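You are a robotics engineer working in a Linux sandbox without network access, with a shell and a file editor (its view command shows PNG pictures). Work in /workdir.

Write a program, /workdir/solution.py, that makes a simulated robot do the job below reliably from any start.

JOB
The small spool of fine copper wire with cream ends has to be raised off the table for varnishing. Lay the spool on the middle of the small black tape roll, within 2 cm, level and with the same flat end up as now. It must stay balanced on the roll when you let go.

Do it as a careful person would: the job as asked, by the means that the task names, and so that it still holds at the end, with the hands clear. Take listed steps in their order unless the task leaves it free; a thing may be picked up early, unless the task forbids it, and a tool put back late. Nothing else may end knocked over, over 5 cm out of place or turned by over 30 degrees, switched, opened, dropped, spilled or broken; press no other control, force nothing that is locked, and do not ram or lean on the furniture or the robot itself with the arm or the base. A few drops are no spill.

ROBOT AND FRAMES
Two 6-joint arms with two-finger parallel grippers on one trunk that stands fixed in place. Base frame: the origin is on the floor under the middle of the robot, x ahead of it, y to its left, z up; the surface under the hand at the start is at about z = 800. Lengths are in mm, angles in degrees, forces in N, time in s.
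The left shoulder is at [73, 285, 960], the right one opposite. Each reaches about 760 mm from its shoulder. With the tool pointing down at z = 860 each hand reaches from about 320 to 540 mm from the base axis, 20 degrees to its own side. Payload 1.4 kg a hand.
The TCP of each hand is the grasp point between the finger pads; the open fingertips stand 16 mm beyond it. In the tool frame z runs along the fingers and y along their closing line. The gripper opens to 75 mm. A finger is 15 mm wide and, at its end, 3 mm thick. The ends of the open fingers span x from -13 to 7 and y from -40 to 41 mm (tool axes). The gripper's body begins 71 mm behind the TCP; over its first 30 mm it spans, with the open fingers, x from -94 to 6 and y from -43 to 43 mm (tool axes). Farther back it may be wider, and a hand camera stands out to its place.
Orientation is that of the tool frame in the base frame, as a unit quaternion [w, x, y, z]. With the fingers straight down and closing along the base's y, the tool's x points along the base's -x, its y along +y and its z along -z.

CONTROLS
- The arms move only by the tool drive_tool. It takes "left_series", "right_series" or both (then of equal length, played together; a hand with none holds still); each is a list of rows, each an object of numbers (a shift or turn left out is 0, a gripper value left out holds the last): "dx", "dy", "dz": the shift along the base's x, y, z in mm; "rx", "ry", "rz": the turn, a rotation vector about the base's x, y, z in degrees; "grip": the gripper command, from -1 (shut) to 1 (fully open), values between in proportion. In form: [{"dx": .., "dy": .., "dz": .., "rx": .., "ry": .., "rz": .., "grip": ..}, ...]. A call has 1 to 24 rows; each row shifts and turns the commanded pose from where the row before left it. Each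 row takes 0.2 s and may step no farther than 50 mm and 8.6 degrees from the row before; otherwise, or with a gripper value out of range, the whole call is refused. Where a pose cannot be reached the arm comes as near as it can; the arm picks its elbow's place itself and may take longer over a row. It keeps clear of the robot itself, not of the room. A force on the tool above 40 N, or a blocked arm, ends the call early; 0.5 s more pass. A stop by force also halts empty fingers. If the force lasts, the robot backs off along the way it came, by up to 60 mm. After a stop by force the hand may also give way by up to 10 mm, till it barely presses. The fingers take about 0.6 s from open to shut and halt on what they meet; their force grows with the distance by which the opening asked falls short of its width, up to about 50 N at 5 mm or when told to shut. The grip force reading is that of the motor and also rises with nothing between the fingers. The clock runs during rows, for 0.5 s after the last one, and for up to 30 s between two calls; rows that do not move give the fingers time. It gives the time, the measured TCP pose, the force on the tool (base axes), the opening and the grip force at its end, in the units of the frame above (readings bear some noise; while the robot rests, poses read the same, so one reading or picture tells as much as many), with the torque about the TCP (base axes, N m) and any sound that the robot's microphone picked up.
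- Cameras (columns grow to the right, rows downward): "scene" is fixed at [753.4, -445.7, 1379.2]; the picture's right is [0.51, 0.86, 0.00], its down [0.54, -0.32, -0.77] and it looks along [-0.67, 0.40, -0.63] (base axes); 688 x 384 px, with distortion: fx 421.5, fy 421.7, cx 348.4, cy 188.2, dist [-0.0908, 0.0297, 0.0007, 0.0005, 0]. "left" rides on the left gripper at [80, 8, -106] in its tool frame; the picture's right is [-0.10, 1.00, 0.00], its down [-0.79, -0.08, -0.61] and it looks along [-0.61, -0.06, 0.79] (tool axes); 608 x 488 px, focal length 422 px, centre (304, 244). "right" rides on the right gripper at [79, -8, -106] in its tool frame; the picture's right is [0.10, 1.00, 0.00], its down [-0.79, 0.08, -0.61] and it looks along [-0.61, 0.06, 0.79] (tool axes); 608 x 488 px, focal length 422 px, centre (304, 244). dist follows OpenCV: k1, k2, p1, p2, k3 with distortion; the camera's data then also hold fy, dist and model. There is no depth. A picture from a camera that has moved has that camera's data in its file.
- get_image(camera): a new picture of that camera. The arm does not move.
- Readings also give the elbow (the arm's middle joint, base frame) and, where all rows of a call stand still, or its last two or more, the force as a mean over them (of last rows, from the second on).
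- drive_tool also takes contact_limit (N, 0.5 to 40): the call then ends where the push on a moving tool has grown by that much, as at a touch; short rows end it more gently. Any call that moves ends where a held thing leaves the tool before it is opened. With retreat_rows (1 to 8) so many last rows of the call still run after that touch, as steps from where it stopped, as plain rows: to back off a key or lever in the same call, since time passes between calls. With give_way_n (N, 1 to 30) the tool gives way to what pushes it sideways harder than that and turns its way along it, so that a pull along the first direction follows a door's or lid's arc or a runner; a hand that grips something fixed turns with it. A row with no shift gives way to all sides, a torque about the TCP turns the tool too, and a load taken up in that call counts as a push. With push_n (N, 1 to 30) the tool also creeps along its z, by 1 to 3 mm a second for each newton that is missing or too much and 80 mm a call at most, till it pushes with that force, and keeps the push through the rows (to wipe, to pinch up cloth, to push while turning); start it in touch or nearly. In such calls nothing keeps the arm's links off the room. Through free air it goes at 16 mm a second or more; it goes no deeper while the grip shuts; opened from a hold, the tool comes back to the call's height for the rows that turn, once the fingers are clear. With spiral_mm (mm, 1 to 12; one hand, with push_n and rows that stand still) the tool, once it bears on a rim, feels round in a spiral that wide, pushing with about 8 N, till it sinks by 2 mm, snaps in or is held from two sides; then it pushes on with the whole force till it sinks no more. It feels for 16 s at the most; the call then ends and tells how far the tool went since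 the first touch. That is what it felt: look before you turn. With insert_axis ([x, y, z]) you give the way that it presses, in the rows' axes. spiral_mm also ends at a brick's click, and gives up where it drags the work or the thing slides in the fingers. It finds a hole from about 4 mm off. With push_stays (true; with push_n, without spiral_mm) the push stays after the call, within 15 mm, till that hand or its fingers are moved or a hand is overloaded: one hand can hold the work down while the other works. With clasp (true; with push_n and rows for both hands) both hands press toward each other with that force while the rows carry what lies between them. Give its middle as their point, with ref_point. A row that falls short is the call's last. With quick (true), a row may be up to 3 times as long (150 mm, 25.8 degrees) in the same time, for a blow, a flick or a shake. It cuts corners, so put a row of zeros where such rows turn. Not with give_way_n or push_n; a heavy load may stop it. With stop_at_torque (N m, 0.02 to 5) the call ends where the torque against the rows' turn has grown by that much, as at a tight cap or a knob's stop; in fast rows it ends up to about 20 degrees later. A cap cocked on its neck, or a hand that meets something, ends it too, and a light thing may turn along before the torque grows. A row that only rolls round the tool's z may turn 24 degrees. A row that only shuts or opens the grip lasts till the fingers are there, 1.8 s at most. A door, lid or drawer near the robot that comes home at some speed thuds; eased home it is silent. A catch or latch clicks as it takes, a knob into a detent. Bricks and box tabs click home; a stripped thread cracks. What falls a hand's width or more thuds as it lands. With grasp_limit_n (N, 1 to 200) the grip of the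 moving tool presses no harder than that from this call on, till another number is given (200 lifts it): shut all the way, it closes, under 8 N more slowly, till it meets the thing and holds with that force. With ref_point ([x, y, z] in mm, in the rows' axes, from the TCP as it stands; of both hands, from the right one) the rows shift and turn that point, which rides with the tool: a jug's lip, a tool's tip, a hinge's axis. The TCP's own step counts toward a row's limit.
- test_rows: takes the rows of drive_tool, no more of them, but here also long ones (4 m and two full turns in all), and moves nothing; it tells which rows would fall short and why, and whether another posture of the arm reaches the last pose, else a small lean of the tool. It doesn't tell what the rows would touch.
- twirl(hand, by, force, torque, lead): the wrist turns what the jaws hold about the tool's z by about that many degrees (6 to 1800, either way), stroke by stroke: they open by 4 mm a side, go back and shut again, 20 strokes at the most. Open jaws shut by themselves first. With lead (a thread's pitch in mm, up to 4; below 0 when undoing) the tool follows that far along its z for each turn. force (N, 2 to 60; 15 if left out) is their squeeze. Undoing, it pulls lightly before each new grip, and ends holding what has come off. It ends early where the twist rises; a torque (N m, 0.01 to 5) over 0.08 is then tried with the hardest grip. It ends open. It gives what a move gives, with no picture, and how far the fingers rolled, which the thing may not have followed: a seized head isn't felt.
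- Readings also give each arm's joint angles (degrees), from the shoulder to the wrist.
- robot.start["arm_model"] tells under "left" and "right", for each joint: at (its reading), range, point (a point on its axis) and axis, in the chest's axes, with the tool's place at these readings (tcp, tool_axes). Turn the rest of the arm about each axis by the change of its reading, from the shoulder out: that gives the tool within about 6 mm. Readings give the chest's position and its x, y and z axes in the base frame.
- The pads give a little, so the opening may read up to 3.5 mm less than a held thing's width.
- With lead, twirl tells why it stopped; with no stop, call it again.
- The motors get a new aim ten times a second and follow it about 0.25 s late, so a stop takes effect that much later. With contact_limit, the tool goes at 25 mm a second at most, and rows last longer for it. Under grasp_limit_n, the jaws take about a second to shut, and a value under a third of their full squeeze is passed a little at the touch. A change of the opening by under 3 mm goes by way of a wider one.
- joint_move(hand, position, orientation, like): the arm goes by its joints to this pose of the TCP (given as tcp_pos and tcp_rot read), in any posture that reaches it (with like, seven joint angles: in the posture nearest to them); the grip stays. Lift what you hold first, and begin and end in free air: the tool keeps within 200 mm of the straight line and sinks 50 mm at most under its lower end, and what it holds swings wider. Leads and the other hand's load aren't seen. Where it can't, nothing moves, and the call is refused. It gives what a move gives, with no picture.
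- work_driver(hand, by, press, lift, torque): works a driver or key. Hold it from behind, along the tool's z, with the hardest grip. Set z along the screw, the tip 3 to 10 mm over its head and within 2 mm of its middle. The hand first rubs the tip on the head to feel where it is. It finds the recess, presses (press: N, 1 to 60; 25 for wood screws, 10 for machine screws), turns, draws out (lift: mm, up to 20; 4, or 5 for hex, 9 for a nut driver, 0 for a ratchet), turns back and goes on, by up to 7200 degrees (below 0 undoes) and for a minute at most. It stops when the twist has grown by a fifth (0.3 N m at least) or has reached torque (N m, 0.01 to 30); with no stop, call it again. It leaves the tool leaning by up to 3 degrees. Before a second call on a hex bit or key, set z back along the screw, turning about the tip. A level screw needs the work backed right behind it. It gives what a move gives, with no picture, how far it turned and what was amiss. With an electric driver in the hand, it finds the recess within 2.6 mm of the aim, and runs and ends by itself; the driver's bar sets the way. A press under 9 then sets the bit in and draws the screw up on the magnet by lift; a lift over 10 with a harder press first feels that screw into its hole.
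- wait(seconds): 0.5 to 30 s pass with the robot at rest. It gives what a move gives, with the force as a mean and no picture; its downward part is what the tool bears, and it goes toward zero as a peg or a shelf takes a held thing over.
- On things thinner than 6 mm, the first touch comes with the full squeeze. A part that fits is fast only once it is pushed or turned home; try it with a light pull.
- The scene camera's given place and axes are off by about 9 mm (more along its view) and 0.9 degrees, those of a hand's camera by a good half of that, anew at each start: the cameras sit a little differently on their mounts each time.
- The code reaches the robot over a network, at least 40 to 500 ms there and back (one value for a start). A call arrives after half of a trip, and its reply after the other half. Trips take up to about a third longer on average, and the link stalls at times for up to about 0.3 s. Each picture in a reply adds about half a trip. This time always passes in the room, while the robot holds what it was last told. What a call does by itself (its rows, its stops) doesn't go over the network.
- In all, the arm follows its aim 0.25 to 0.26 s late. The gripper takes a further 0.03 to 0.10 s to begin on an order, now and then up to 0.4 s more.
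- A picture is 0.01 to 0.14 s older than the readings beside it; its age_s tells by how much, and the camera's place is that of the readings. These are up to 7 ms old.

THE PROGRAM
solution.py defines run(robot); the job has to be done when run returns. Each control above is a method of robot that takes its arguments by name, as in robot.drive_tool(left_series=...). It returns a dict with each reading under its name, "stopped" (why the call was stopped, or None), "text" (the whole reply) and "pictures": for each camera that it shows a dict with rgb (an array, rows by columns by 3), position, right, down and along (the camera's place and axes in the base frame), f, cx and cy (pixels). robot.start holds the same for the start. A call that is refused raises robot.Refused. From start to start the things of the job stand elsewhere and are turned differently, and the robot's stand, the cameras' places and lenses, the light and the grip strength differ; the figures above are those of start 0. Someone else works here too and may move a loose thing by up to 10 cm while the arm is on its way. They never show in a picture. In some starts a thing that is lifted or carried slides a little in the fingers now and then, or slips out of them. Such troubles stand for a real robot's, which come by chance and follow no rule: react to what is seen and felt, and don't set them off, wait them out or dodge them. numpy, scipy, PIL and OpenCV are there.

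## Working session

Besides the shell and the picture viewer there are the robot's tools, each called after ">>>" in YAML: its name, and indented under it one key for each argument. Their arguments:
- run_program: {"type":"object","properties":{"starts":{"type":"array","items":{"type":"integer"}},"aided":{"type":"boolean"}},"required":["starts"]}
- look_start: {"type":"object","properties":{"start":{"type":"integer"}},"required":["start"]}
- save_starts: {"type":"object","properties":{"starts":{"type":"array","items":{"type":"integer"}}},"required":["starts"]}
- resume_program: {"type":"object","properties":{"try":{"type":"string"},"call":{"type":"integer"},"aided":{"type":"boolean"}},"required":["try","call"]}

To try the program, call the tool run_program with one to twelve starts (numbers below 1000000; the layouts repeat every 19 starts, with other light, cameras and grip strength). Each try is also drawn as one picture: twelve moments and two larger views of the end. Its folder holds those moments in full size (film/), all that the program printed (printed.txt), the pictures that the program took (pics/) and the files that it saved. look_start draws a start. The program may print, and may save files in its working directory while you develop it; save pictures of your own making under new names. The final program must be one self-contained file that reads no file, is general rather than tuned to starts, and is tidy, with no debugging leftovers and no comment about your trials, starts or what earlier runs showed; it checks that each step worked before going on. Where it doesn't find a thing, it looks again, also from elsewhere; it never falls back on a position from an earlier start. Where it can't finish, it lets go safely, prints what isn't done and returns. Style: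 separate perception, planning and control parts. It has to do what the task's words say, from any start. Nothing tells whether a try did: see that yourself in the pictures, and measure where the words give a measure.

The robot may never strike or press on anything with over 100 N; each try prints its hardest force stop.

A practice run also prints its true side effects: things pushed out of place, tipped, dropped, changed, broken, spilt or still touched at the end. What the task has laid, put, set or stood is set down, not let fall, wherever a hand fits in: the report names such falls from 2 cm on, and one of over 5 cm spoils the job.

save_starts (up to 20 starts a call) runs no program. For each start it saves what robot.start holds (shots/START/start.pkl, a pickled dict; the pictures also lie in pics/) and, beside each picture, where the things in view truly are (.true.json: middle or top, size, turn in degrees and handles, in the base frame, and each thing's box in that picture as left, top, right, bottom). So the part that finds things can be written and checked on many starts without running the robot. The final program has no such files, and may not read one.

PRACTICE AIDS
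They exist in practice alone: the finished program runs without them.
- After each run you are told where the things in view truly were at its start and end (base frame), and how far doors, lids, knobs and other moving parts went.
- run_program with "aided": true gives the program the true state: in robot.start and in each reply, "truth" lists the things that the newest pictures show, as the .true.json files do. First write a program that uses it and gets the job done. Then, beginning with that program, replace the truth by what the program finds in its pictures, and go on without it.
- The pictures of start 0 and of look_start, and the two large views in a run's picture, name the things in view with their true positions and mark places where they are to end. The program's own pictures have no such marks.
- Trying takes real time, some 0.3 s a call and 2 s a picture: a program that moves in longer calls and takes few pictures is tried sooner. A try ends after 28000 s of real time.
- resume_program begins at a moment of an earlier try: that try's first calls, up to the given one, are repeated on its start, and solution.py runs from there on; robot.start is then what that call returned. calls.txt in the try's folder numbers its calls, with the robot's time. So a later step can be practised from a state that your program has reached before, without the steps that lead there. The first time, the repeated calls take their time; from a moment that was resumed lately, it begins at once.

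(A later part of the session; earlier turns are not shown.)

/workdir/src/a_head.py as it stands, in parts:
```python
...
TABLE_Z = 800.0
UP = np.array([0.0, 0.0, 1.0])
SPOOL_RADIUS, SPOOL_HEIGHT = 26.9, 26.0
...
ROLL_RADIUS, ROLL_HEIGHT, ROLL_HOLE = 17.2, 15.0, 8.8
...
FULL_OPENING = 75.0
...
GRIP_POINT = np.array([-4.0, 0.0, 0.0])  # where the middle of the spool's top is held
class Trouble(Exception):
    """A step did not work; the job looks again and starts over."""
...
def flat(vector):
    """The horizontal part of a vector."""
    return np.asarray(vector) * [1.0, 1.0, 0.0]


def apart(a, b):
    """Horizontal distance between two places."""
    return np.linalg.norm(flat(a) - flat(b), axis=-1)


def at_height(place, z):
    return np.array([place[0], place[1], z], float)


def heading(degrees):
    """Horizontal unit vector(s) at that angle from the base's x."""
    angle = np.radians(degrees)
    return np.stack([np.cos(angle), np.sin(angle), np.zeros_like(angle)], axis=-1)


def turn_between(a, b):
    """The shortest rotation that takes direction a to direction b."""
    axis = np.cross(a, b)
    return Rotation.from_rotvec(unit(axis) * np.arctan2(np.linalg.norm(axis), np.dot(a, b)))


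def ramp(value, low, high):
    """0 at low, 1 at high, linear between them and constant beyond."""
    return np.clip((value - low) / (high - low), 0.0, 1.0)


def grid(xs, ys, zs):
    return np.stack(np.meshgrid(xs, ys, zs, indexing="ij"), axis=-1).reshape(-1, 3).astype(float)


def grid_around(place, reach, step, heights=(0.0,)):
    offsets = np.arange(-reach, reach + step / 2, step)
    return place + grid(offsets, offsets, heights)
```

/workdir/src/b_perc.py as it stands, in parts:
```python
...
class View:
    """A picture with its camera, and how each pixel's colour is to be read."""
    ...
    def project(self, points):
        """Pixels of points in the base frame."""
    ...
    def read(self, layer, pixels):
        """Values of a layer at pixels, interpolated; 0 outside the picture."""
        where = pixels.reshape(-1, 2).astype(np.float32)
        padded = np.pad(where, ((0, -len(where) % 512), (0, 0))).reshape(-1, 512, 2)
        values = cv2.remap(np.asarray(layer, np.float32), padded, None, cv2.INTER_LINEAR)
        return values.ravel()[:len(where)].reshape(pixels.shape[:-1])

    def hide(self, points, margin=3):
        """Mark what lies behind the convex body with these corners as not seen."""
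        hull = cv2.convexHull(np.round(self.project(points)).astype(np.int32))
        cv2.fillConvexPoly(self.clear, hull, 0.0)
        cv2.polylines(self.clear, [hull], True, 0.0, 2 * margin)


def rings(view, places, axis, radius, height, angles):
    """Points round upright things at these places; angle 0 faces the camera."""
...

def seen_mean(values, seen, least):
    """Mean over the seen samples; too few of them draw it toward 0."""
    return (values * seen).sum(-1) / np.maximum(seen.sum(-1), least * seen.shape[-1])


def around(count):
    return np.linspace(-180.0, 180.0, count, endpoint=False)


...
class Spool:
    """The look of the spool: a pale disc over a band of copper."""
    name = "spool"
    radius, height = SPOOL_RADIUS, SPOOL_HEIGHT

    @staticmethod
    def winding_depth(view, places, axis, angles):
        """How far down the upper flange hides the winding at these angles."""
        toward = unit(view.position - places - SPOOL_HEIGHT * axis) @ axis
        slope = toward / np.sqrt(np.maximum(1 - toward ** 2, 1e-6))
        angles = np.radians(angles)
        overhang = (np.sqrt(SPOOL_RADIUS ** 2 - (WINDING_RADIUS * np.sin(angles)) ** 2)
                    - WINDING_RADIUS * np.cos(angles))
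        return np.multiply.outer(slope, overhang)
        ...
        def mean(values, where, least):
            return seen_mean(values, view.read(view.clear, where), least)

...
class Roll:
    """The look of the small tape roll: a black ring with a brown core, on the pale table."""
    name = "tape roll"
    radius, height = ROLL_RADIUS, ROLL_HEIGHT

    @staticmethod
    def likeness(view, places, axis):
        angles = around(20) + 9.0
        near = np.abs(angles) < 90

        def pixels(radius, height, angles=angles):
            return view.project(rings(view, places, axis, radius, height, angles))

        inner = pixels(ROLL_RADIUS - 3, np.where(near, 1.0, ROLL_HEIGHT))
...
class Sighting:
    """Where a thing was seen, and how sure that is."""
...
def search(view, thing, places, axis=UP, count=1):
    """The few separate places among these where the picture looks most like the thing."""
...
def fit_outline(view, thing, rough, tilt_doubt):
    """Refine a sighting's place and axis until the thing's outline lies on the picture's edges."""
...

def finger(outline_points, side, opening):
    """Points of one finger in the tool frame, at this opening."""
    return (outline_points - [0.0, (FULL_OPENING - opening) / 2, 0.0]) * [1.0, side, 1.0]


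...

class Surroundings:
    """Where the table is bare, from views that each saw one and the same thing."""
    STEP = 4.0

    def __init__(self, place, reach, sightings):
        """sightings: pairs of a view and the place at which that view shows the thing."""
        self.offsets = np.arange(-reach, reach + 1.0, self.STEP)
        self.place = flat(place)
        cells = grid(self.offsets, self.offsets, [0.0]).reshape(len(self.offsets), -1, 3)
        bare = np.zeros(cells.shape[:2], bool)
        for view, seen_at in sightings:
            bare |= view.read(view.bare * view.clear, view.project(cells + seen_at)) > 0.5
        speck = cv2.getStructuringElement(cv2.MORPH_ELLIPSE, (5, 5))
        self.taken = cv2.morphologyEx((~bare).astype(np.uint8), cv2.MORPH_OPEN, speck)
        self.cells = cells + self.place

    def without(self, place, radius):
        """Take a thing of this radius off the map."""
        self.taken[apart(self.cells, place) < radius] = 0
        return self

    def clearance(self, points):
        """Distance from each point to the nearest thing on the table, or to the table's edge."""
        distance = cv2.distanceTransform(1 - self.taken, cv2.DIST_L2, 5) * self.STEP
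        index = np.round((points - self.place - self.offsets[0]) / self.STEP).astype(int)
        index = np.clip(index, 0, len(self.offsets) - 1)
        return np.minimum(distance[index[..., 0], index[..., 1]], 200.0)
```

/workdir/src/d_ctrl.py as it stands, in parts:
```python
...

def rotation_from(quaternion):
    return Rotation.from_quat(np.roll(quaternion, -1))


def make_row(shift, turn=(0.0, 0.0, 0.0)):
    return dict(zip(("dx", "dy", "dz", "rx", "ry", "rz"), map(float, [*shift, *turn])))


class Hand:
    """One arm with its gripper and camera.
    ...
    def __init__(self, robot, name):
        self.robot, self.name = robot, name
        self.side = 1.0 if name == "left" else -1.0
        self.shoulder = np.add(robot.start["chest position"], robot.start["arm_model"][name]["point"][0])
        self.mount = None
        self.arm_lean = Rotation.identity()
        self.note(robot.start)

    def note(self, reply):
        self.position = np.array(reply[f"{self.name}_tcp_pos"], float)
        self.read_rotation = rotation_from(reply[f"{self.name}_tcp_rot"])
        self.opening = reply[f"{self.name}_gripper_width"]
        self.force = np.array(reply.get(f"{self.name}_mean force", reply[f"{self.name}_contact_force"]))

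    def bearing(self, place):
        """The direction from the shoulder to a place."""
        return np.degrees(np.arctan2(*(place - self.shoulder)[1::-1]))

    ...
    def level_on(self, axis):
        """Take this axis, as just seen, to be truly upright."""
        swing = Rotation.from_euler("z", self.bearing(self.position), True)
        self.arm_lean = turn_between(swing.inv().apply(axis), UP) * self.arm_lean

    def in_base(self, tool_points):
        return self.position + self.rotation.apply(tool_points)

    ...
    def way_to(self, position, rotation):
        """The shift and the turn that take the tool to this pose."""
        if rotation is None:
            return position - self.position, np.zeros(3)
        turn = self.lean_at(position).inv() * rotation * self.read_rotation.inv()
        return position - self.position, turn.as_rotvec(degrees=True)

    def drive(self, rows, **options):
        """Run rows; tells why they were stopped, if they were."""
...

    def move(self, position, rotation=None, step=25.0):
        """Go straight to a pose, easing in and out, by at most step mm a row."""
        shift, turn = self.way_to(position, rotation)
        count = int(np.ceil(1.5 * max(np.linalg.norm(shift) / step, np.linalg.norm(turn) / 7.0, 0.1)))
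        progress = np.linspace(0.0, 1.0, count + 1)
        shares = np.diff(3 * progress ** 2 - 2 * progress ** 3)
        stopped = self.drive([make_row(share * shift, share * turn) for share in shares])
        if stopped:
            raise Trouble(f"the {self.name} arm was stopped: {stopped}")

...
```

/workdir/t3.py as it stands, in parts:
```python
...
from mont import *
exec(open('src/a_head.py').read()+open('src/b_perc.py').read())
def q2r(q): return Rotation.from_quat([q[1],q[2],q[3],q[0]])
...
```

View /tmp/a.png

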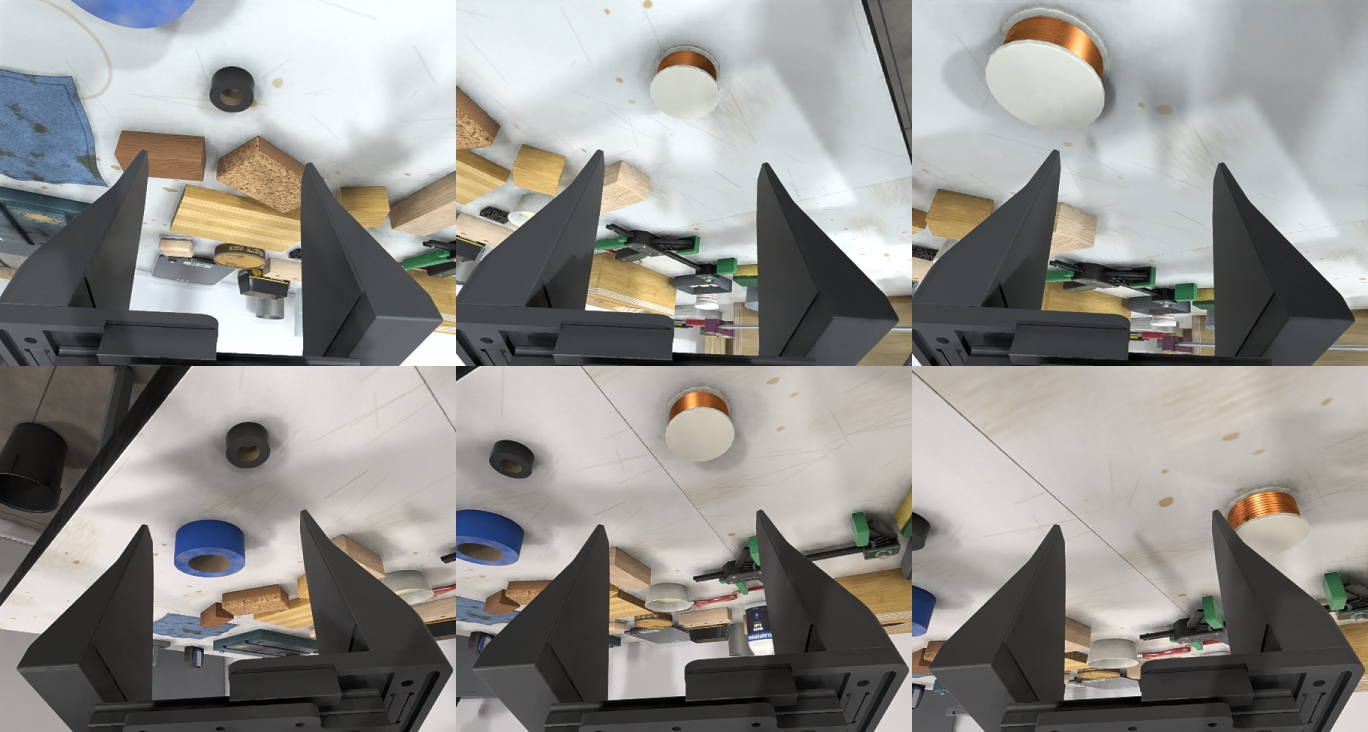

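```bash
cd /workdir; python3 - <<'E'
s=open('src/b_perc.py').read()
a=s.index("class Surroundings:")
s=s[:a]+'''class Surroundings:
    """A map of the table round a place on it, from views of one hand's camera."""
    STEP = 4.0

    def __init__(self, place, reach, views):
        self.offsets = np.arange(-reach, reach + 1.0, self.STEP)
        self.corner = place + self.offsets[0]
        self.cells = place + grid(self.offsets, self.offsets, [0.0]).reshape(len(self.offsets), -1, 3)
        self.seen, bare = np.zeros((2, *self.cells.shape[:2]), bool)
        for view in views:
            pixels = view.project(self.cells)
            seen = (view.read(view.clear, pixels) > 0.5) & (apart(self.cells, view.position) < 380.0)
            self.seen |= seen
            bare |= seen & (view.read(view.bare, pixels) > 0.5)
        speck = cv2.getStructuringElement(cv2.MORPH_ELLIPSE, (5, 5))
        self.taken = cv2.morphologyEx((self.seen & ~bare).astype(np.uint8), cv2.MORPH_OPEN, speck) > 0

    def without(self, *places):
        """Take the spool or the roll at these places off the map."""
        for place in places:
            self.taken &= apart(self.cells, place) > SPOOL_RADIUS + 9.0
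        return self

    def clearance(self, points, unseen_is_free=True):
        """Distance from each point to the nearest thing on the table, or to the table's edge."""
        free = ~self.taken & (self.seen | unseen_is_free)
        distance = cv2.distanceTransform(free.astype(np.uint8), cv2.DIST_L2, 5).clip(0, 100) * self.STEP
        index = np.clip(np.round((points - self.corner) / self.STEP).astype(int), 0, len(self.offsets) - 1)
        return distance[index[..., 0], index[..., 1]]

'''
s=s.replace('''def finger(outline_points''','''def locate(view, thing, expected, axis=UP, reach=130.0, tilt_doubt=1.0):
    """Measure a thing near its expected place, else within reach of it. None if it isn't seen."""
    for extent, step in ((12.0, 2.0), (reach, 3.0)):
        places = grid_around(expected, extent, step, (-8.0, 0.0, 8.0))
        for rough in search(view, thing, places, axis, count=1 if extent <= 12.0 else 3):
            sighting = fit_outline(view, thing, rough, tilt_doubt)
            if sighting.likeness > thing.least_likeness and sighting.support > thing.least_support:
                return sighting
    return None


def finger(outline_points''',1)
s=s.replace('''    radius, height = SPOOL_RADIUS, SPOOL_HEIGHT
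''','''    radius, height = SPOOL_RADIUS, SPOOL_HEIGHT
    least_likeness, plain_likeness, least_support = 0.35, 0.4, 0.45
''')
s=s.replace('''    radius, height = ROLL_RADIUS, ROLL_HEIGHT
''','''    radius, height = ROLL_RADIUS, ROLL_HEIGHT
    least_likeness, plain_likeness, least_support = 0.45, 0.75, 0.6
''')
s=s.replace('''def seen_mean(''','''def spool_corners(view, spool):
    return np.concatenate([rings(view, spool.place, spool.axis, SPOOL_RADIUS, height, around(24))
                           for height in (0.0, SPOOL_HEIGHT)])


def seen_mean(''',1)
open('src/b_perc.py','w').write(s)

s=open('src/d_ctrl.py').read()
a=s.index("    def move(self")
s=s[:a]+'''    def can_reach(self, position, rotation):
        row = make_row(*self.way_to(position, rotation))
        return "fall short" not in self.robot.test_rows(**{f"{self.name}_series": [row]})["text"]

    def move(self, position, rotation=None, step=25.0, **options):
        """Go straight to a pose, easing in and out, by at most step mm a row."""
        shift, turn = self.way_to(position, rotation)
        count = int(np.ceil(1.5 * max(np.linalg.norm(shift) / step, np.linalg.norm(turn) / 7.0, 0.1)))
        progress = np.linspace(0.0, 1.0, count + 1)
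        shares = np.diff(3 * progress ** 2 - 2 * progress ** 3)
        self.run_rows([make_row(share * shift, share * turn) for share in shares], **options)

    def run_rows(self, rows, **options):
        stopped = self.drive(rows, **options)
        if stopped:
            raise Trouble(f"the {self.name} arm was stopped: {stopped}")

    def settle(self, position, rotation=None, within=3.0, step=25.0, **options):
        """Go to a pose and make up for what the soft joints leave undone."""
        for _ in range(3):
            self.move(position, rotation, step, **options)
            miss = np.linalg.norm(position - self.position)
            if miss < within:
                return
            if miss > 20.0:
                raise Trouble(f"the {self.name} arm doesn't get to {np.round(position)}")

    def come_in(self):
        """A hand far out at its side slides in along the bench's edge, past what juts out there."""
        if self.stood_out:
            self.stood_out = False
            way = np.diff(way_in(self.position, self.shoulder), axis=0)
            self.run_rows([make_row(shift) for shift in way])

    def rise(self, z):
        if self.position[2] < z - 10.0:
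            self.move(at_height(self.position, z))

    def park(self):
        self.come_in()
        self.rise(TRAVEL_Z)
        self.move(PARKING * [1.0, self.side, 1.0], tool_rotation(0.0, 0.0), step=35.0)

    def shut(self):
        self.run_rows([{"grip": -1.0}] + [STILL] * 2, grasp_limit_n=GRIP_FORCE)

    def open(self):
        """Open gently at first, so that what is held stays where it is."""
        start = 2 * self.opening / FULL_OPENING - 1
        self.drive([{"grip": float(min(grip, 1.0))} for grip in np.linspace(start, 1.0, 6)[1:]] + [STILL] * 2)

    @property
    def holds_spool(self):
        return SPOOL_WIDTHS[0] < self.opening < SPOOL_WIDTHS[1]

'''
s=s.replace('''        self.note(robot.start)
''','''        self.note(robot.start)
        self.stood_out = self.side * self.position[1] > FAR_OUT
''')
s=s.replace('''def rotation_from(''','''GRIP_FORCE = 30.0
SPOOL_WIDTHS = (42.0, 60.0)  # openings at which the fingers can be on the spool
STILL = {"dz": 0.0}


def rotation_from(''')
open('src/d_ctrl.py','w').write(s)
E
cat > src/c_plan.py <<'E'

# =============================================================================
# Planning
# =============================================================================

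EASY_REACH, FULL_REACH = 525.0, 630.0  # from the shoulder, with the usual and the steepest pitch
RELAY_BEYOND = 560.0
PARKING = np.array([220.0, 240.0, 980.0])  # of the left hand; the right one's is opposite
FAR_OUT = 340.0
TRAVEL_Z = 930.0
CARRY_HEIGHT = 42.0  # of the spool's underside over the table


def tool_rotation(yaw, pitch):
    """Fingers down and pitched forward toward the yaw's direction, closing level."""
    return Rotation.from_euler("z", yaw, True) * Rotation.from_euler("y", 180.0 - pitch, True)


def reach_needed(hand, *places):
    return max(apart(hand.shoulder, place) for place in places)


def pitch_for(reach):
    """A pitch lets the camera see under the held spool, and more of it gives more reach."""
    return float(np.interp(reach, (EASY_REACH, FULL_REACH), (20.0, 39.0)))


def choose_hand(hands, spool, roll):
    """The hand that takes the spool, and where it leaves it for the other one, if it has to."""
    alone = min(hands, key=lambda hand: reach_needed(hand, spool, roll))
    first, second = (min(hands, key=lambda hand: reach_needed(hand, place)) for place in (spool, roll))
    if first is not second and reach_needed(alone, spool, roll) > RELAY_BEYOND:
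        between = np.array([np.clip(min(spool[0], roll[0]), 380.0, 440.0), 0.0, TABLE_Z])
        if reach_needed(second, between, roll) < reach_needed(alone, spool, roll) - 20.0:
            return first, between
    return alone, None


def lookout(hand, place, pitch):
    """A pose from which the hand's camera sees a place and the table round it."""
    yaw = hand.bearing(place)
    back = np.interp(pitch, (20.0, 39.0), (65.0, 135.0))
    back = min(back, max(reach_needed(hand, place) - 210.0, 20.0))
    return at_height(place, TRAVEL_Z) - back * heading(yaw), tool_rotation(yaw, pitch)


def ranked_yaws(surroundings, place, bearing):
    """Yaws of the tool at a place: first those with room for the fingers and little twist."""
    yaws = bearing + np.arange(-70.0, 71.0, 10.0)
    fingers = grid((-12.0, 0.0, 10.0), (-46.0, -39.0, 39.0, 46.0), [0.0])
    footprints = place + np.stack([Rotation.from_euler("z", yaw, True).apply(fingers) for yaw in yaws])
    crowding = np.maximum(20.0 - surroundings.clearance(footprints), 0.0)
    return yaws[np.argsort(crowding.max(1) + crowding.mean(1) + 0.15 * np.abs(yaws - bearing))]


def free_spot(surroundings, wanted):
    """The spot near the wanted one where the table was seen to be bare, or None."""
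    spots = surroundings.cells.reshape(-1, 3)
    room = surroundings.clearance(spots, unseen_is_free=False)
    cost = apart(spots, wanted) + 3.0 * np.maximum(65.0 - room, 0.0)
    cost[room < SPOOL_RADIUS + 12.0] = np.inf
    return spots[np.argmin(cost)] if np.isfinite(cost.min()) else None


def route(surroundings, hand, start, goal):
    """The corners of a short way from start to goal that passes over nothing but the table."""
    vias = grid_around((start + goal) / 2, 200.0, 20.0)
    reach = apart(vias, hand.shoulder)
    vias = vias[(reach < reach_needed(hand, start, goal) + 1.0) & (reach > 220.0) & (vias[:, 0] > 230.0)]
    if not len(vias):
        return [goal]
    shares = np.linspace(0.0, 1.0, 25)[:, None, None]
    cost = 0.0
    for end in (start, goal):
        crowding = np.maximum(50.0 - surroundings.clearance(end + shares * (vias - end)), 0.0)
        cost = cost + apart(vias, end) * (1.0 + 0.02 * (crowding ** 2).mean(0))
    via = vias[np.argmin(cost)]
    detour = apart(via, start) + apart(via, goal) - apart(start, goal)
    return [via, goal] if detour > 2.0 else [goal]


def way_in(position, shoulder):
    """Points from far out at the side straight in, bowing round the arm's own shoulder."""
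    end = np.sign(shoulder[1]) * PARKING[1]
    ys = np.linspace(position[1], end, int(abs(position[1] - end) / 15.0) + 2)
    bow = 125.0 * np.sqrt(ramp(np.abs(ys - shoulder[1]), 105.0, 30.0))
    xs = np.maximum.accumulate(np.maximum(position[0], shoulder[0] + bow))
    return np.stack([xs, ys, np.full_like(ys, position[2])], axis=1)

E
cat > src/e_job.py <<'E'

# =============================================================================
# The job
# =============================================================================

ATTEMPTS = 8
WORK_AREA = grid(np.arange(200.0, 720.0, 3.0), np.arange(-520.0, 520.0, 3.0), [TABLE_Z])
GUARD = 15.0  # N: a push on the way down to the spool that ends the move


class Job:
    """Takes the spool to the roll, by way of the table if no one arm reaches both."""

    def __init__(self, robot):
        self.robot = robot
        self.hands = [Hand(robot, "left"), Hand(robot, "right")]
        self.hand = None
        self.start_pictures = robot.start["pictures"]
        self.places = {Spool: None, Roll: None}  # where each thing was last seen
        self.mistaken = {Spool: [], Roll: []}  # places that a closer look ruled out
        self.views = []  # what the working hand has seen of the table
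        self.grip = None  # the held spool, in the tool frame
        self.table_z = TABLE_Z  # as the working hand sees it

    # ----- finding things -----

    def scene_view(self):
        return View(self.robot.get_image(camera="scene")["pictures"]["scene"])

    def overviews(self):
        """Views of the table, from those at hand to those that the arms must move for."""
        if self.hand is None:
            yield View(self.start_pictures["scene"])
            for hand in self.hands:
                yield hand.view(self.start_pictures[hand.name])
        else:
            yield self.hand.view(self.hand.picture())
            yield self.scene_view()
        for hand in self.hands:
            self.make_room(hand)
        yield self.scene_view()
        for hand in self.hands:
            self.take(hand)
            for x, y in ((400.0, 220.0), (400.0, 60.0), (320.0, -20.0), (500.0, 100.0)):
                hand.move(*lookout(hand, np.array([x, y * hand.side, TABLE_Z]), 20.0))
                yield hand.view(hand.picture())

    def candidates(self, view, thing):
        within_reach = np.min([apart(WORK_AREA, hand.shoulder) for hand in self.hands], 0) < FULL_REACH + 30
        return [sighting for sighting in search(view, thing, WORK_AREA[within_reach], count=3)
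                if sighting.likeness > thing.least_likeness
                and all(apart(sighting.place, place) > 40.0 for place in self.mistaken[thing])]

    def survey(self):
        """Get a rough place for each thing whose place isn't known."""
        found = {thing: [] for thing, place in self.places.items() if place is None}
        if not found:
            return
        for view in self.overviews():
            for thing in [thing for thing in found if self.places[thing] is None]:
                found[thing] += self.candidates(view, thing)
                plain = [seen for seen in found[thing] if seen.likeness > thing.plain_likeness]
                self.places[thing] = plain[0].place if plain else None
            if all(place is not None for place in self.places.values()):
                return
        for thing in [thing for thing in found if self.places[thing] is None]:
            if not found[thing]:
                self.mistaken[thing].clear()
                raise Trouble(f"the {thing.name} is nowhere to be seen")
            self.places[thing] = max(found[thing], key=lambda seen: seen.likeness).place

    def look_at(self, thing, expected, axis=UP, tilt_doubt=4.0):
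        """Measure a thing with the empty hand's camera, and level the hand by it if it lies flat."""
        picture = self.hand.picture()
        view = self.hand.view(picture)
        seen = locate(view, thing, expected, axis, tilt_doubt=tilt_doubt)
        if seen is not None and seen.tilt < 9.0:
            offset = turn_between(seen.axis, UP).apply(seen.place - self.hand.position)
            self.hand.level_on(seen.axis)
            seen.place, seen.axis = self.hand.position + offset, UP
            view = self.hand.view(picture)
        self.views.append(view)
        self.places[thing] = None if seen is None else seen.place
        return seen

    def inspect(self, thing, pitch):
        """Look at a thing from above its rough place."""
        rough = at_height(self.places[thing], self.table_z)
        position, rotation = lookout(self.hand, rough, pitch)
        for aside in (0.0, 50.0, -50.0):
            self.hand.move(position + aside * heading(self.hand.bearing(rough) + 90.0), rotation, step=35.0)
            seen = self.look_at(thing, rough)
            if seen is not None:
                return seen
        self.mistaken[thing].append(rough)
        raise Trouble(f"the {thing.name} isn't where it seemed to be")

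    # ----- getting ready -----

    def make_room(self, hand):
        """Park a hand, unless it already waits out of the way."""
        if hand is self.hand or hand.side * hand.position[1] < PARKING[1] - 15.0:
            hand.park()

    def take(self, hand):
        """Make this the working hand."""
        if hand is not self.hand:
            self.make_room(next(other for other in self.hands if other is not hand))
            hand.come_in()
            self.hand, self.table_z = hand, TABLE_Z
        self.views = []
        hand.rise(TRAVEL_Z)

    def choose_rotation(self, place, pitch):
        """The tool's rotation for holding the spool at a place: fingers clear, and in reach."""
        hand = self.hand
        surroundings = Surroundings(at_height(place, self.table_z), 100.0, self.views).without(place)
        farther = place + 10.0 * heading(hand.bearing(place)) + (CARRY_HEIGHT + SPOOL_HEIGHT) * UP
        for yaw in ranked_yaws(surroundings, place, hand.bearing(place)):
            rotation = tool_rotation(yaw, pitch)
            if hand.can_reach(farther, rotation) and hand.can_reach(place + SPOOL_HEIGHT * UP, rotation):
                return rotation
        raise Trouble(f"the {hand.name} arm can't reach {np.round(place)}")

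    # ----- picking up -----

    def straddle(self, spool, pitch):
        """Bring the open fingers down on both sides of the spool, looking on the way."""
        hand = self.hand
        rotation = self.choose_rotation(spool.place, pitch)
        along = rotation.apply(UP)

        def grasp_position():
            return spool.place + SPOOL_HEIGHT * spool.axis - rotation.apply(GRIP_POINT)

        for short, allowed, moved in ((55.0, 8.0, 22.0), (26.0, 4.0, 8.0), (0.0, 3.5, 8.0)):
            for _ in range(4):
                guard = {"contact_limit": GUARD} if short < 50.0 else {}
                hand.move(grasp_position() - short * along, rotation, step=20.0, **guard)
                before, spool = spool, self.look_at(Spool, spool.place, spool.axis, tilt_doubt=2.0)
                if spool is None or apart(spool.place, before.place) > moved:
                    raise Trouble("the spool has been moved")
                miss = np.linalg.norm(grasp_position() - short * along - hand.position)
                if miss < allowed:
                    break
            if miss > 2 * allowed or hand.mount is None:
                raise Trouble("the fingers don't get in line with the spool")
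        return spool

    def look_in_hand(self):
        """Measure the held spool anew; gives the view, with the spool masked, and the spool."""
        hand = self.hand
        if not hand.holds_spool:
            raise Trouble("the spool isn't in the fingers")
        view = hand.view(hand.picture())
        spool = locate(view, Spool, hand.in_base(self.grip.place), hand.rotation.apply(self.grip.axis),
                       reach=24.0, tilt_doubt=10.0)
        if spool is None:
            raise Trouble("the spool isn't seen in the fingers")
        self.note_grip(spool)
        view.hide(spool_corners(view, spool))
        return view, spool

    def note_grip(self, spool):
        to_tool = self.hand.rotation.inv()
        self.grip = Sighting(to_tool.apply(spool.place - self.hand.position), to_tool.apply(spool.axis), 1.0)

    def pick_up(self, spool, pitch):
        hand = self.hand
        spool = self.straddle(spool, pitch)
        self.note_grip(spool)
        hand.shut()
        self.look_in_hand()
        hand.settle(hand.position + (self.table_z + CARRY_HEIGHT - spool.place[2]) * UP, within=4.0, step=12.0)
        _, lifted = self.look_in_hand()
        if lifted.place[2] < self.table_z + CARRY_HEIGHT / 2:
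            raise Trouble("the spool didn't come up with the hand")

    # ----- carrying and laying down -----

    def pose_for(self, place, rotation):
        """The tool's pose, near that rotation, which holds the spool level at a place."""
        rotation = turn_between(rotation.apply(self.grip.axis), UP) * rotation
        return place - rotation.apply(self.grip.place), rotation

    def carry(self, goal, rotation):
        """Carry the spool low over the table, round what stands on it, to above the goal."""
        hand = self.hand
        start, goal = (at_height(place, self.table_z) for place in (hand.in_base(self.grip.place), goal))
        surroundings = Surroundings((start + goal) / 2, 340.0, self.views).without(start, goal)
        for corner in route(surroundings, hand, start, goal):
            twist = Rotation.from_euler("z", hand.bearing(corner) - hand.bearing(goal), True)
            hand.move(*self.pose_for(corner + CARRY_HEIGHT * UP, twist * rotation), step=20.0)
        self.places[Spool] = goal

    def find_roll_again(self, expected):
        """With the spool in hand: look for the roll from the scene camera and from beside its place."""
        hand = self.hand
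        start = hand.position
        for direction in (90.0, -90.0, 0.0, 180.0):
            stand = start + 70.0 * heading(hand.bearing(expected) + direction)
            if not hand.can_reach(stand, None):
                continue
            hand.settle(stand, within=5.0, step=20.0)
            view, _ = self.look_in_hand()
            self.views.append(view)
            roll = locate(view, Roll, expected)
            if roll is not None:
                return roll
        self.places[Roll] = None
        raise Trouble("the tape roll is no longer seen")

    def line_up(self, roll, rotation, pitch):
        """Bring the held spool close over the middle of the roll; gives both as last seen."""
        hand = self.hand
        gaps = [CARRY_HEIGHT - ROLL_HEIGHT, 12.0]
        stage = 0
        for _ in range(20):
            view, spool = self.look_in_hand()
            before, roll = roll, locate(view, Roll, roll.place)
            if roll is None or apart(roll.place, before.place) > 20.0:
                self.views, stage = [view], 0
                hand.settle(hand.position + (self.table_z + CARRY_HEIGHT - spool.place[2]) * UP, within=5.0)
                roll = roll or self.find_roll_again(before.place)
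                self.places[Roll] = roll.place
                rotation = self.choose_rotation(roll.place, pitch)
                self.carry(roll.place, rotation)
                continue
            self.places[Roll], self.table_z = roll.place, roll.place[2]
            miss = apart(spool.place, roll.place)
            gap = spool.place[2] - roll.place[2] - ROLL_HEIGHT
            steady = apart(roll.place, before.place) < 4.0
            if steady and miss < (4.0, 2.5)[stage] and spool.tilt < 2.5 and abs(gap - gaps[stage]) < 7.0:
                if stage == 1:
                    return spool, roll
                stage = 1
            hand.move(*self.pose_for(roll.place + (ROLL_HEIGHT + gaps[stage]) * UP, rotation), step=10.0)
        raise Trouble("the spool doesn't get in line with the roll")

    def touch_down(self, gap):
        """Lower the held spool in small steps until what is under it bears it."""
        hand = self.hand
        for _ in range(int(gap / 2.5) + 7):
            hand.run_rows([make_row(-2.5 * UP), STILL, STILL])

    def let_go(self):
        """Open the fingers and draw them off along their length."""
        hand = self.hand
        hand.open()
        self.grip = None
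        hand.move(hand.position - 50.0 * hand.rotation.apply(UP), step=12.0)

    def set_down(self, wanted, pitch):
        """Set the held spool on a bare spot of the table."""
        hand = self.hand
        spot = free_spot(Surroundings(at_height(wanted, self.table_z), 200.0, self.views), wanted)
        if spot is None:
            raise Trouble("no bare spot is seen on the table")
        rotation = self.choose_rotation(spot, pitch)
        self.carry(spot, rotation)
        self.look_in_hand()
        hand.move(*self.pose_for(spot + 14.0 * UP, rotation), step=10.0)
        self.touch_down(hand.in_base(self.grip.place)[2] - spot[2])
        self.let_go()

    def check_result(self, roll):
        """The spool has to lie level, at the roll's height and over its middle."""
        hand = self.hand
        self.robot.wait(seconds=1.0)
        view = hand.view(hand.picture())
        spool = locate(view, Spool, roll.place + ROLL_HEIGHT * UP, tilt_doubt=10.0)
        self.places[Spool] = None if spool is None else spool.place
        if spool is None:
            raise Trouble("the spool isn't seen on the roll")
        height, miss = spool.place[2] - roll.place[2], apart(spool.place, roll.place)
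        report = f"{miss:.1f} mm off the roll's middle, {height:.1f} mm up, tilted {spool.tilt:.1f} degrees"
        if spool.tilt > 5.0 or abs(height - ROLL_HEIGHT) > 7.0 or miss > 10.0:
            raise Trouble(f"the spool doesn't lie well: {report}")
        return report

    # ----- the whole -----

    def attempt(self):
        """Move the spool once. Gives a report if it then lies on the roll, else None."""
        self.survey()
        hand, relay = choose_hand(self.hands, self.places[Spool], self.places[Roll])
        goal = self.places[Roll] if relay is None else relay
        if reach_needed(hand, self.places[Spool], goal) > FULL_REACH + 30.0:
            self.places = {Spool: None, Roll: None}
            raise Trouble("the spool or the roll is out of reach")
        self.take(hand)

        if relay is None:
            roll = self.inspect(Roll, pitch_for(reach_needed(hand, goal)))
            goal, self.table_z = roll.place, roll.place[2]
        else:
            self.table_z = self.inspect(Spool, 20.0).place[2]
            hand.move(*lookout(hand, relay, 20.0), step=35.0)
            self.views.append(hand.view(hand.picture()))
        spool = self.inspect(Spool, pitch_for(reach_needed(hand, self.places[Spool], goal)))
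        pitch = pitch_for(reach_needed(hand, spool.place, goal))
        rotation = self.choose_rotation(goal, pitch) if relay is None else None
        self.pick_up(spool, pitch)
        if relay is not None:
            self.set_down(relay, pitch)
            return None

        self.carry(goal, rotation)
        spool, roll = self.line_up(roll, rotation, pitch)
        self.touch_down(spool.place[2] - roll.place[2] - ROLL_HEIGHT)
        self.let_go()
        return self.check_result(roll)

    def recover(self):
        """After a trouble: leave the hand empty, open and clear of the table."""
        hand = self.hand
        if hand is None:
            return
        if self.grip is not None and hand.holds_spool:
            self.set_down(hand.in_base(self.grip.place), 20.0)
        self.grip = None
        if hand.opening < FULL_OPENING - 2.0:
            hand.open()
        hand.rise(TRAVEL_Z)


def run(robot):
    job = Job(robot)
    for _ in range(ATTEMPTS):
        try:
            report = job.attempt()
        except Trouble as trouble:
            print(f"Starting over: {trouble}.")
            job.recover()
            continue
        if report:
            job.hand.rise(TRAVEL_Z)
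            print(f"Done: the spool lies on the tape roll, {report}.")
            return
    print("Not done: the spool does not lie on the tape roll.")
E
cat > src/z_dev.py <<'E'


# ---- development wrapper ----
import pickle,traceback
np.set_printoptions(precision=1,suppress=True)
_run=run
class Rec:
    def __init__(s,r): s.r=r;s.start=r.start;s.log=[('start',{},r.start)];s.Refused=r.Refused;s.last=r.start
    def tr(s):
        o=''
        for t in s.last.get('truth',[]):
            if 'coil' in t['name']: o+=f" S{t['centre']} t{t['tilt']}"
            if 'black' in t['name']: o+=f" R{t['centre']}"
        return o
    def __getattr__(s,n):
        def f(**k):
            x=getattr(s.r,n)(**k);s.log.append((n,k,x))
            if 'truth' in x: s.last=x
            if n=='drive_tool':
                h='left' if 'left_series' in k else 'right';rows=k[h+'_series']
                d=np.array([sum(r.get(a,0) for r in rows) for a in('dx','dy','dz')])
                print(f"#{len(s.log)-1} t{x['t']} {h[0]} d{d} -> {x[h+'_tcp_pos']} F{x.get(h+'_mean force',x[h+'_contact_force'])} w{x[h+'_gripper_width']}{s.tr()} {x['stopped'] or ''}",[l for l in x['text'].split('\n') if 'sound' in l or 'hear' in l] or '')
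            if n=='test_rows' and 'short' in x['text']: print('   test:',x['text'][:150])
            return x
        return f
_locate=locate
LOC=[]
def locate(view,thing,expected,axis=UP,reach=130.,tilt_doubt=1.):
    r=_locate(view,thing,expected,axis,reach,tilt_doubt)
    k=max([i for i,l in enumerate(REC.log) if l[0]=='get_image'])
    LOC.append((k,thing.name,view.position,view.axes,np.packbits(view.clear>.5),expected,axis,reach,tilt_doubt,r and (r.place,r.axis,r.likeness,r.support)))
    print(f'   #{k} {thing.name}:',r and f'{r.place} axis {np.degrees(r.axis[:2])} like {r.likeness:.2f} sup {r.support:.2f}')
    return r
def _trace(n):
    g=getattr(Job,n)
    def f(self,*a,**k):
        print('>',n);r=g(self,*a,**k)
        if n=='choose_rotation': x=r.apply([-1,0,0]);print('   yaw off',round(np.degrees(np.arctan2(x[1],x[0]))-self.hand.bearing(a[0])),'pitch',round(a[1]))
        if n=='pick_up': print('   grip',self.grip.place,self.grip.axis*57.3,'mount',self.hand.mount,'lean',self.hand.arm_lean.as_rotvec(degrees=True))
        if n=='survey': print('   ',{t.name:p for t,p in self.places.items()})
        return r
    setattr(Job,n,f)
for _n in 'survey choose_rotation straddle pick_up carry line_up touch_down let_go set_down check_result recover find_roll_again'.split():
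    if hasattr(Job,_n): _trace(_n)
def run(robot):
    global REC
    REC=Rec(robot)
    try: _run(REC)
    finally: pickle.dump((REC.log,LOC),open('log.pkl','wb'))
E
cat > build.sh <<'E'
cd /workdir; cat src/a_head.py src/b_perc.py src/c_plan.py src/d_ctrl.py src/e_job.py > final.py
if [ "$1" = final ]; then cp final.py solution.py; else cat final.py src/z_dev.py $1 > solution.py; fi
python3 -c "import ast;ast.parse(open('solution.py').read())"
E
sh build.sh
```

```text
(no output)
```

>>> run_program:
  starts: [0]
  aided: true

```text
start 0: the program ran to its end; ended at 57 s after 46 calls; force stops 0; side effects: none; picture: runs/007_start0/film.png
truly, at the start (base frame, mm): copper crossover coil middle [328.0, -32.0, 813.0], turned -174.0 degrees; small black tape roll middle [443.0, -229.0, 807.0], turned -95.0 degrees; blue tape roll middle [350.0, -312.0, 818.0], turned -90.0 degrees; maple glue block middle [520.0, 50.0, 816.0], turned 0.0 degrees; short walnut brace middle [550.0, -270.0, 815.0], turned -74.0 degrees; bamboo glue block middle [560.0, -25.0, 816.0], turned -62.0 degrees; sanding block middle [545.0, -150.0, 815.0], turned -114.0 degrees; blue shop rag middle [601.0, -443.0, 801.0]; green trigger clamp release button middle [637.0, 181.0, 814.0], slid to -0.0 (shut 0.0, open 5.0); glue dish middle [680.0, 50.0, 817.0], turned -90.0 degrees
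truly, at the end (base frame, mm): copper crossover coil middle [441.0, -231.0, 828.0], turned 152.0 degrees; small black tape roll middle [447.0, -229.0, 807.0], turned -95.0 degrees; blue tape roll middle [350.0, -312.0, 818.0], turned -90.0 degrees; short walnut brace middle [550.0, -270.0, 815.0], turned -74.0 degrees; sanding block middle [545.0, -150.0, 815.0], turned -114.0 degrees; bamboo glue block middle [560.0, -25.0, 816.0], turned -62.0 degrees; blue shop rag middle [601.0, -443.0, 801.0]; bamboo panel middle [695.0, -135.0, 809.0], turned -90.0 degrees; maple glue block middle [520.0, 50.0, 816.0], turned 0.0 degrees; glue dish middle [680.0, 50.0, 817.0], turned -90.0 degrees; sponge middle [525.0, 478.0, 816.0]; green trigger clamp middle [585.0, 290.0, 817.0], turned -90.0 degrees; green trigger clamp jaw middle [632.0, 243.0, 814.0], slid to 120.0 (shut 0.0, open 150.0); felt waxing block middle [850.0, -210.0, 814.0], turned -70.0 degrees
truly, parts that move: green trigger clamp release button slides from 0 (shut) to 5 (open) mm: -0 at the start, -0 to -0 on the way, -0 at the end; green trigger clamp jaw slides from 0 (shut) to 150 (open) mm: 120 at the start, 120 to 120 on the way, 120 at the end; green trigger clamp trigger turns from 0 (shut) to 22 (open) degrees: -0 at the start, -0 to -0 on the way, -0 at the end
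is [-1.6  1.6] like 0.87 sup 0.62
   #28 tape roll: [ 441.4 -232.5  799.6] axis [ 0.2 -0. ] like 1.00 sup 0.96
#29 t36.0 r d[ -3.   -0.7 -17.4] -> [438.8, -232.8, 854.1] F[0.3, 0.3, 0.7] w53.1 S[437.0, -231.0, 845.0] t2 R[443.0, -229.0, 807.0]  
   #30 spool: [ 441.3 -232.3  827.9] axis [ 1.  -1.4] like 0.87 sup 0.67
   #30 tape roll: [ 441.1 -232.2  800.5] axis [0.  0.1] like 1.00 sup 1.00
> touch_down
#31 t37.9 r d[ 0.   0.  -2.5] -> [439.1, -233.1, 850.7] F[-0.88, 0.48, 0.44] w53.1 S[437.0, -231.0, 842.0] t2 R[443.0, -229.0, 807.0]  
#32 t39.0 r d[ 0.   0.  -2.5] -> [438.6, -233.0, 848.9] F[0.73, 0.58, 0.56] w53.1 S[437.0, -231.0, 840.0] t2 R[443.0, -229.0, 807.0]  
#33 t40.2 r d[ 0.   0.  -2.5] -> [438.4, -233.3, 846.7] F[-0.96, 0.42, 0.46] w53.1 S[437.0, -232.0, 838.0] t2 R[443.0, -229.0, 807.0]  
#34 t41.4 r d[ 0.   0.  -2.5] -> [438.2, -233.3, 844.1] F[-0.51, 0.4, 0.51] w53.1 S[437.0, -232.0, 835.0] t2 R[443.0, -229.0, 807.0]  
#35 t42.5 r d[ 0.   0.  -2.5] -> [438.8, -233.2, 842.2] F[-0.09, 0.75, 0.46] w53.1 S[437.0, -232.0, 833.0] t2 R[443.0, -229.0, 807.0]  
#36 t43.7 r d[ 0.   0.  -2.5] -> [438.7, -233.2, 839.1] F[-0.71, 0.38, 0.07] w53.1 S[437.0, -232.0, 830.0] t2 R[443.0, -229.0, 807.0]  
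#37 t44.9 r d[ 0.   0.  -2.5] -> [439.1, -233.3, 837.5] F[-1.57, 0.26, 0.92] w53.1 S[438.0, -232.0, 829.0] t2 R[443.0, -229.0, 808.0]  
#38 t46.0 r d[ 0.   0.  -2.5] -> [439.6, -233.3, 837.4] F[-2.27, -0.08, 2.34] w53.1 S[438.0, -232.0, 829.0] t2 R[443.0, -229.0, 808.0]  
#39 t47.2 r d[ 0.   0.  -2.5] -> [439.8, -233.4, 837.2] F[-2.74, 0.62, 3.02] w53.1 S[438.0, -232.0, 829.0] t2 R[444.0, -229.0, 808.0]  
#40 t48.3 r d[ 0.   0.  -2.5] -> [440.8, -233.3, 837.2] F[-1.33, 0.39, 3.58] w53.1 S[440.0, -232.0, 829.0] t2 R[445.0, -229.0, 808.0]  
#41 t49.5 r d[ 0.   0.  -2.5] -> [442.2, -232.9, 836.9] F[-1.58, 0.5, 5.3] w53.1 S[441.0, -231.0, 828.0] t2 R[446.0, -229.0, 808.0]  
> let_go
#42 t51.7 r d[0. 0. 0.] -> [442.4, -232.5, 830.5] F[-0.97, 0.13, 2.12] w75.0 S[441.0, -231.0, 828.0] t0 R[447.0, -229.0, 807.0]  
#43 t53.6 r d[-16.1  -4.7  47.1] -> [422.9, -238.1, 865.5] F[-0.7, 0.1, -3.0] w75.0 S[441.0, -231.0, 828.0] t0 R[447.0, -229.0, 807.0]  
> check_result
   #45 spool: [ 443.4 -233.4  811.3] axis [-0.6 -0.1] like 0.86 sup 0.77
#46 t57.0 r d[ 0.   0.  64.5] -> [423.7, -238.1, 931.1] F[-1.1, -0.2, -2.6] w75.0 S[441.0, -231.0, 828.0] t0 R[447.0, -229.0, 807.0]  
Done: the spool lies on the tape roll, 2.6 mm off the roll's middle, 10.7 mm up, tilted 0.6 degrees.
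```

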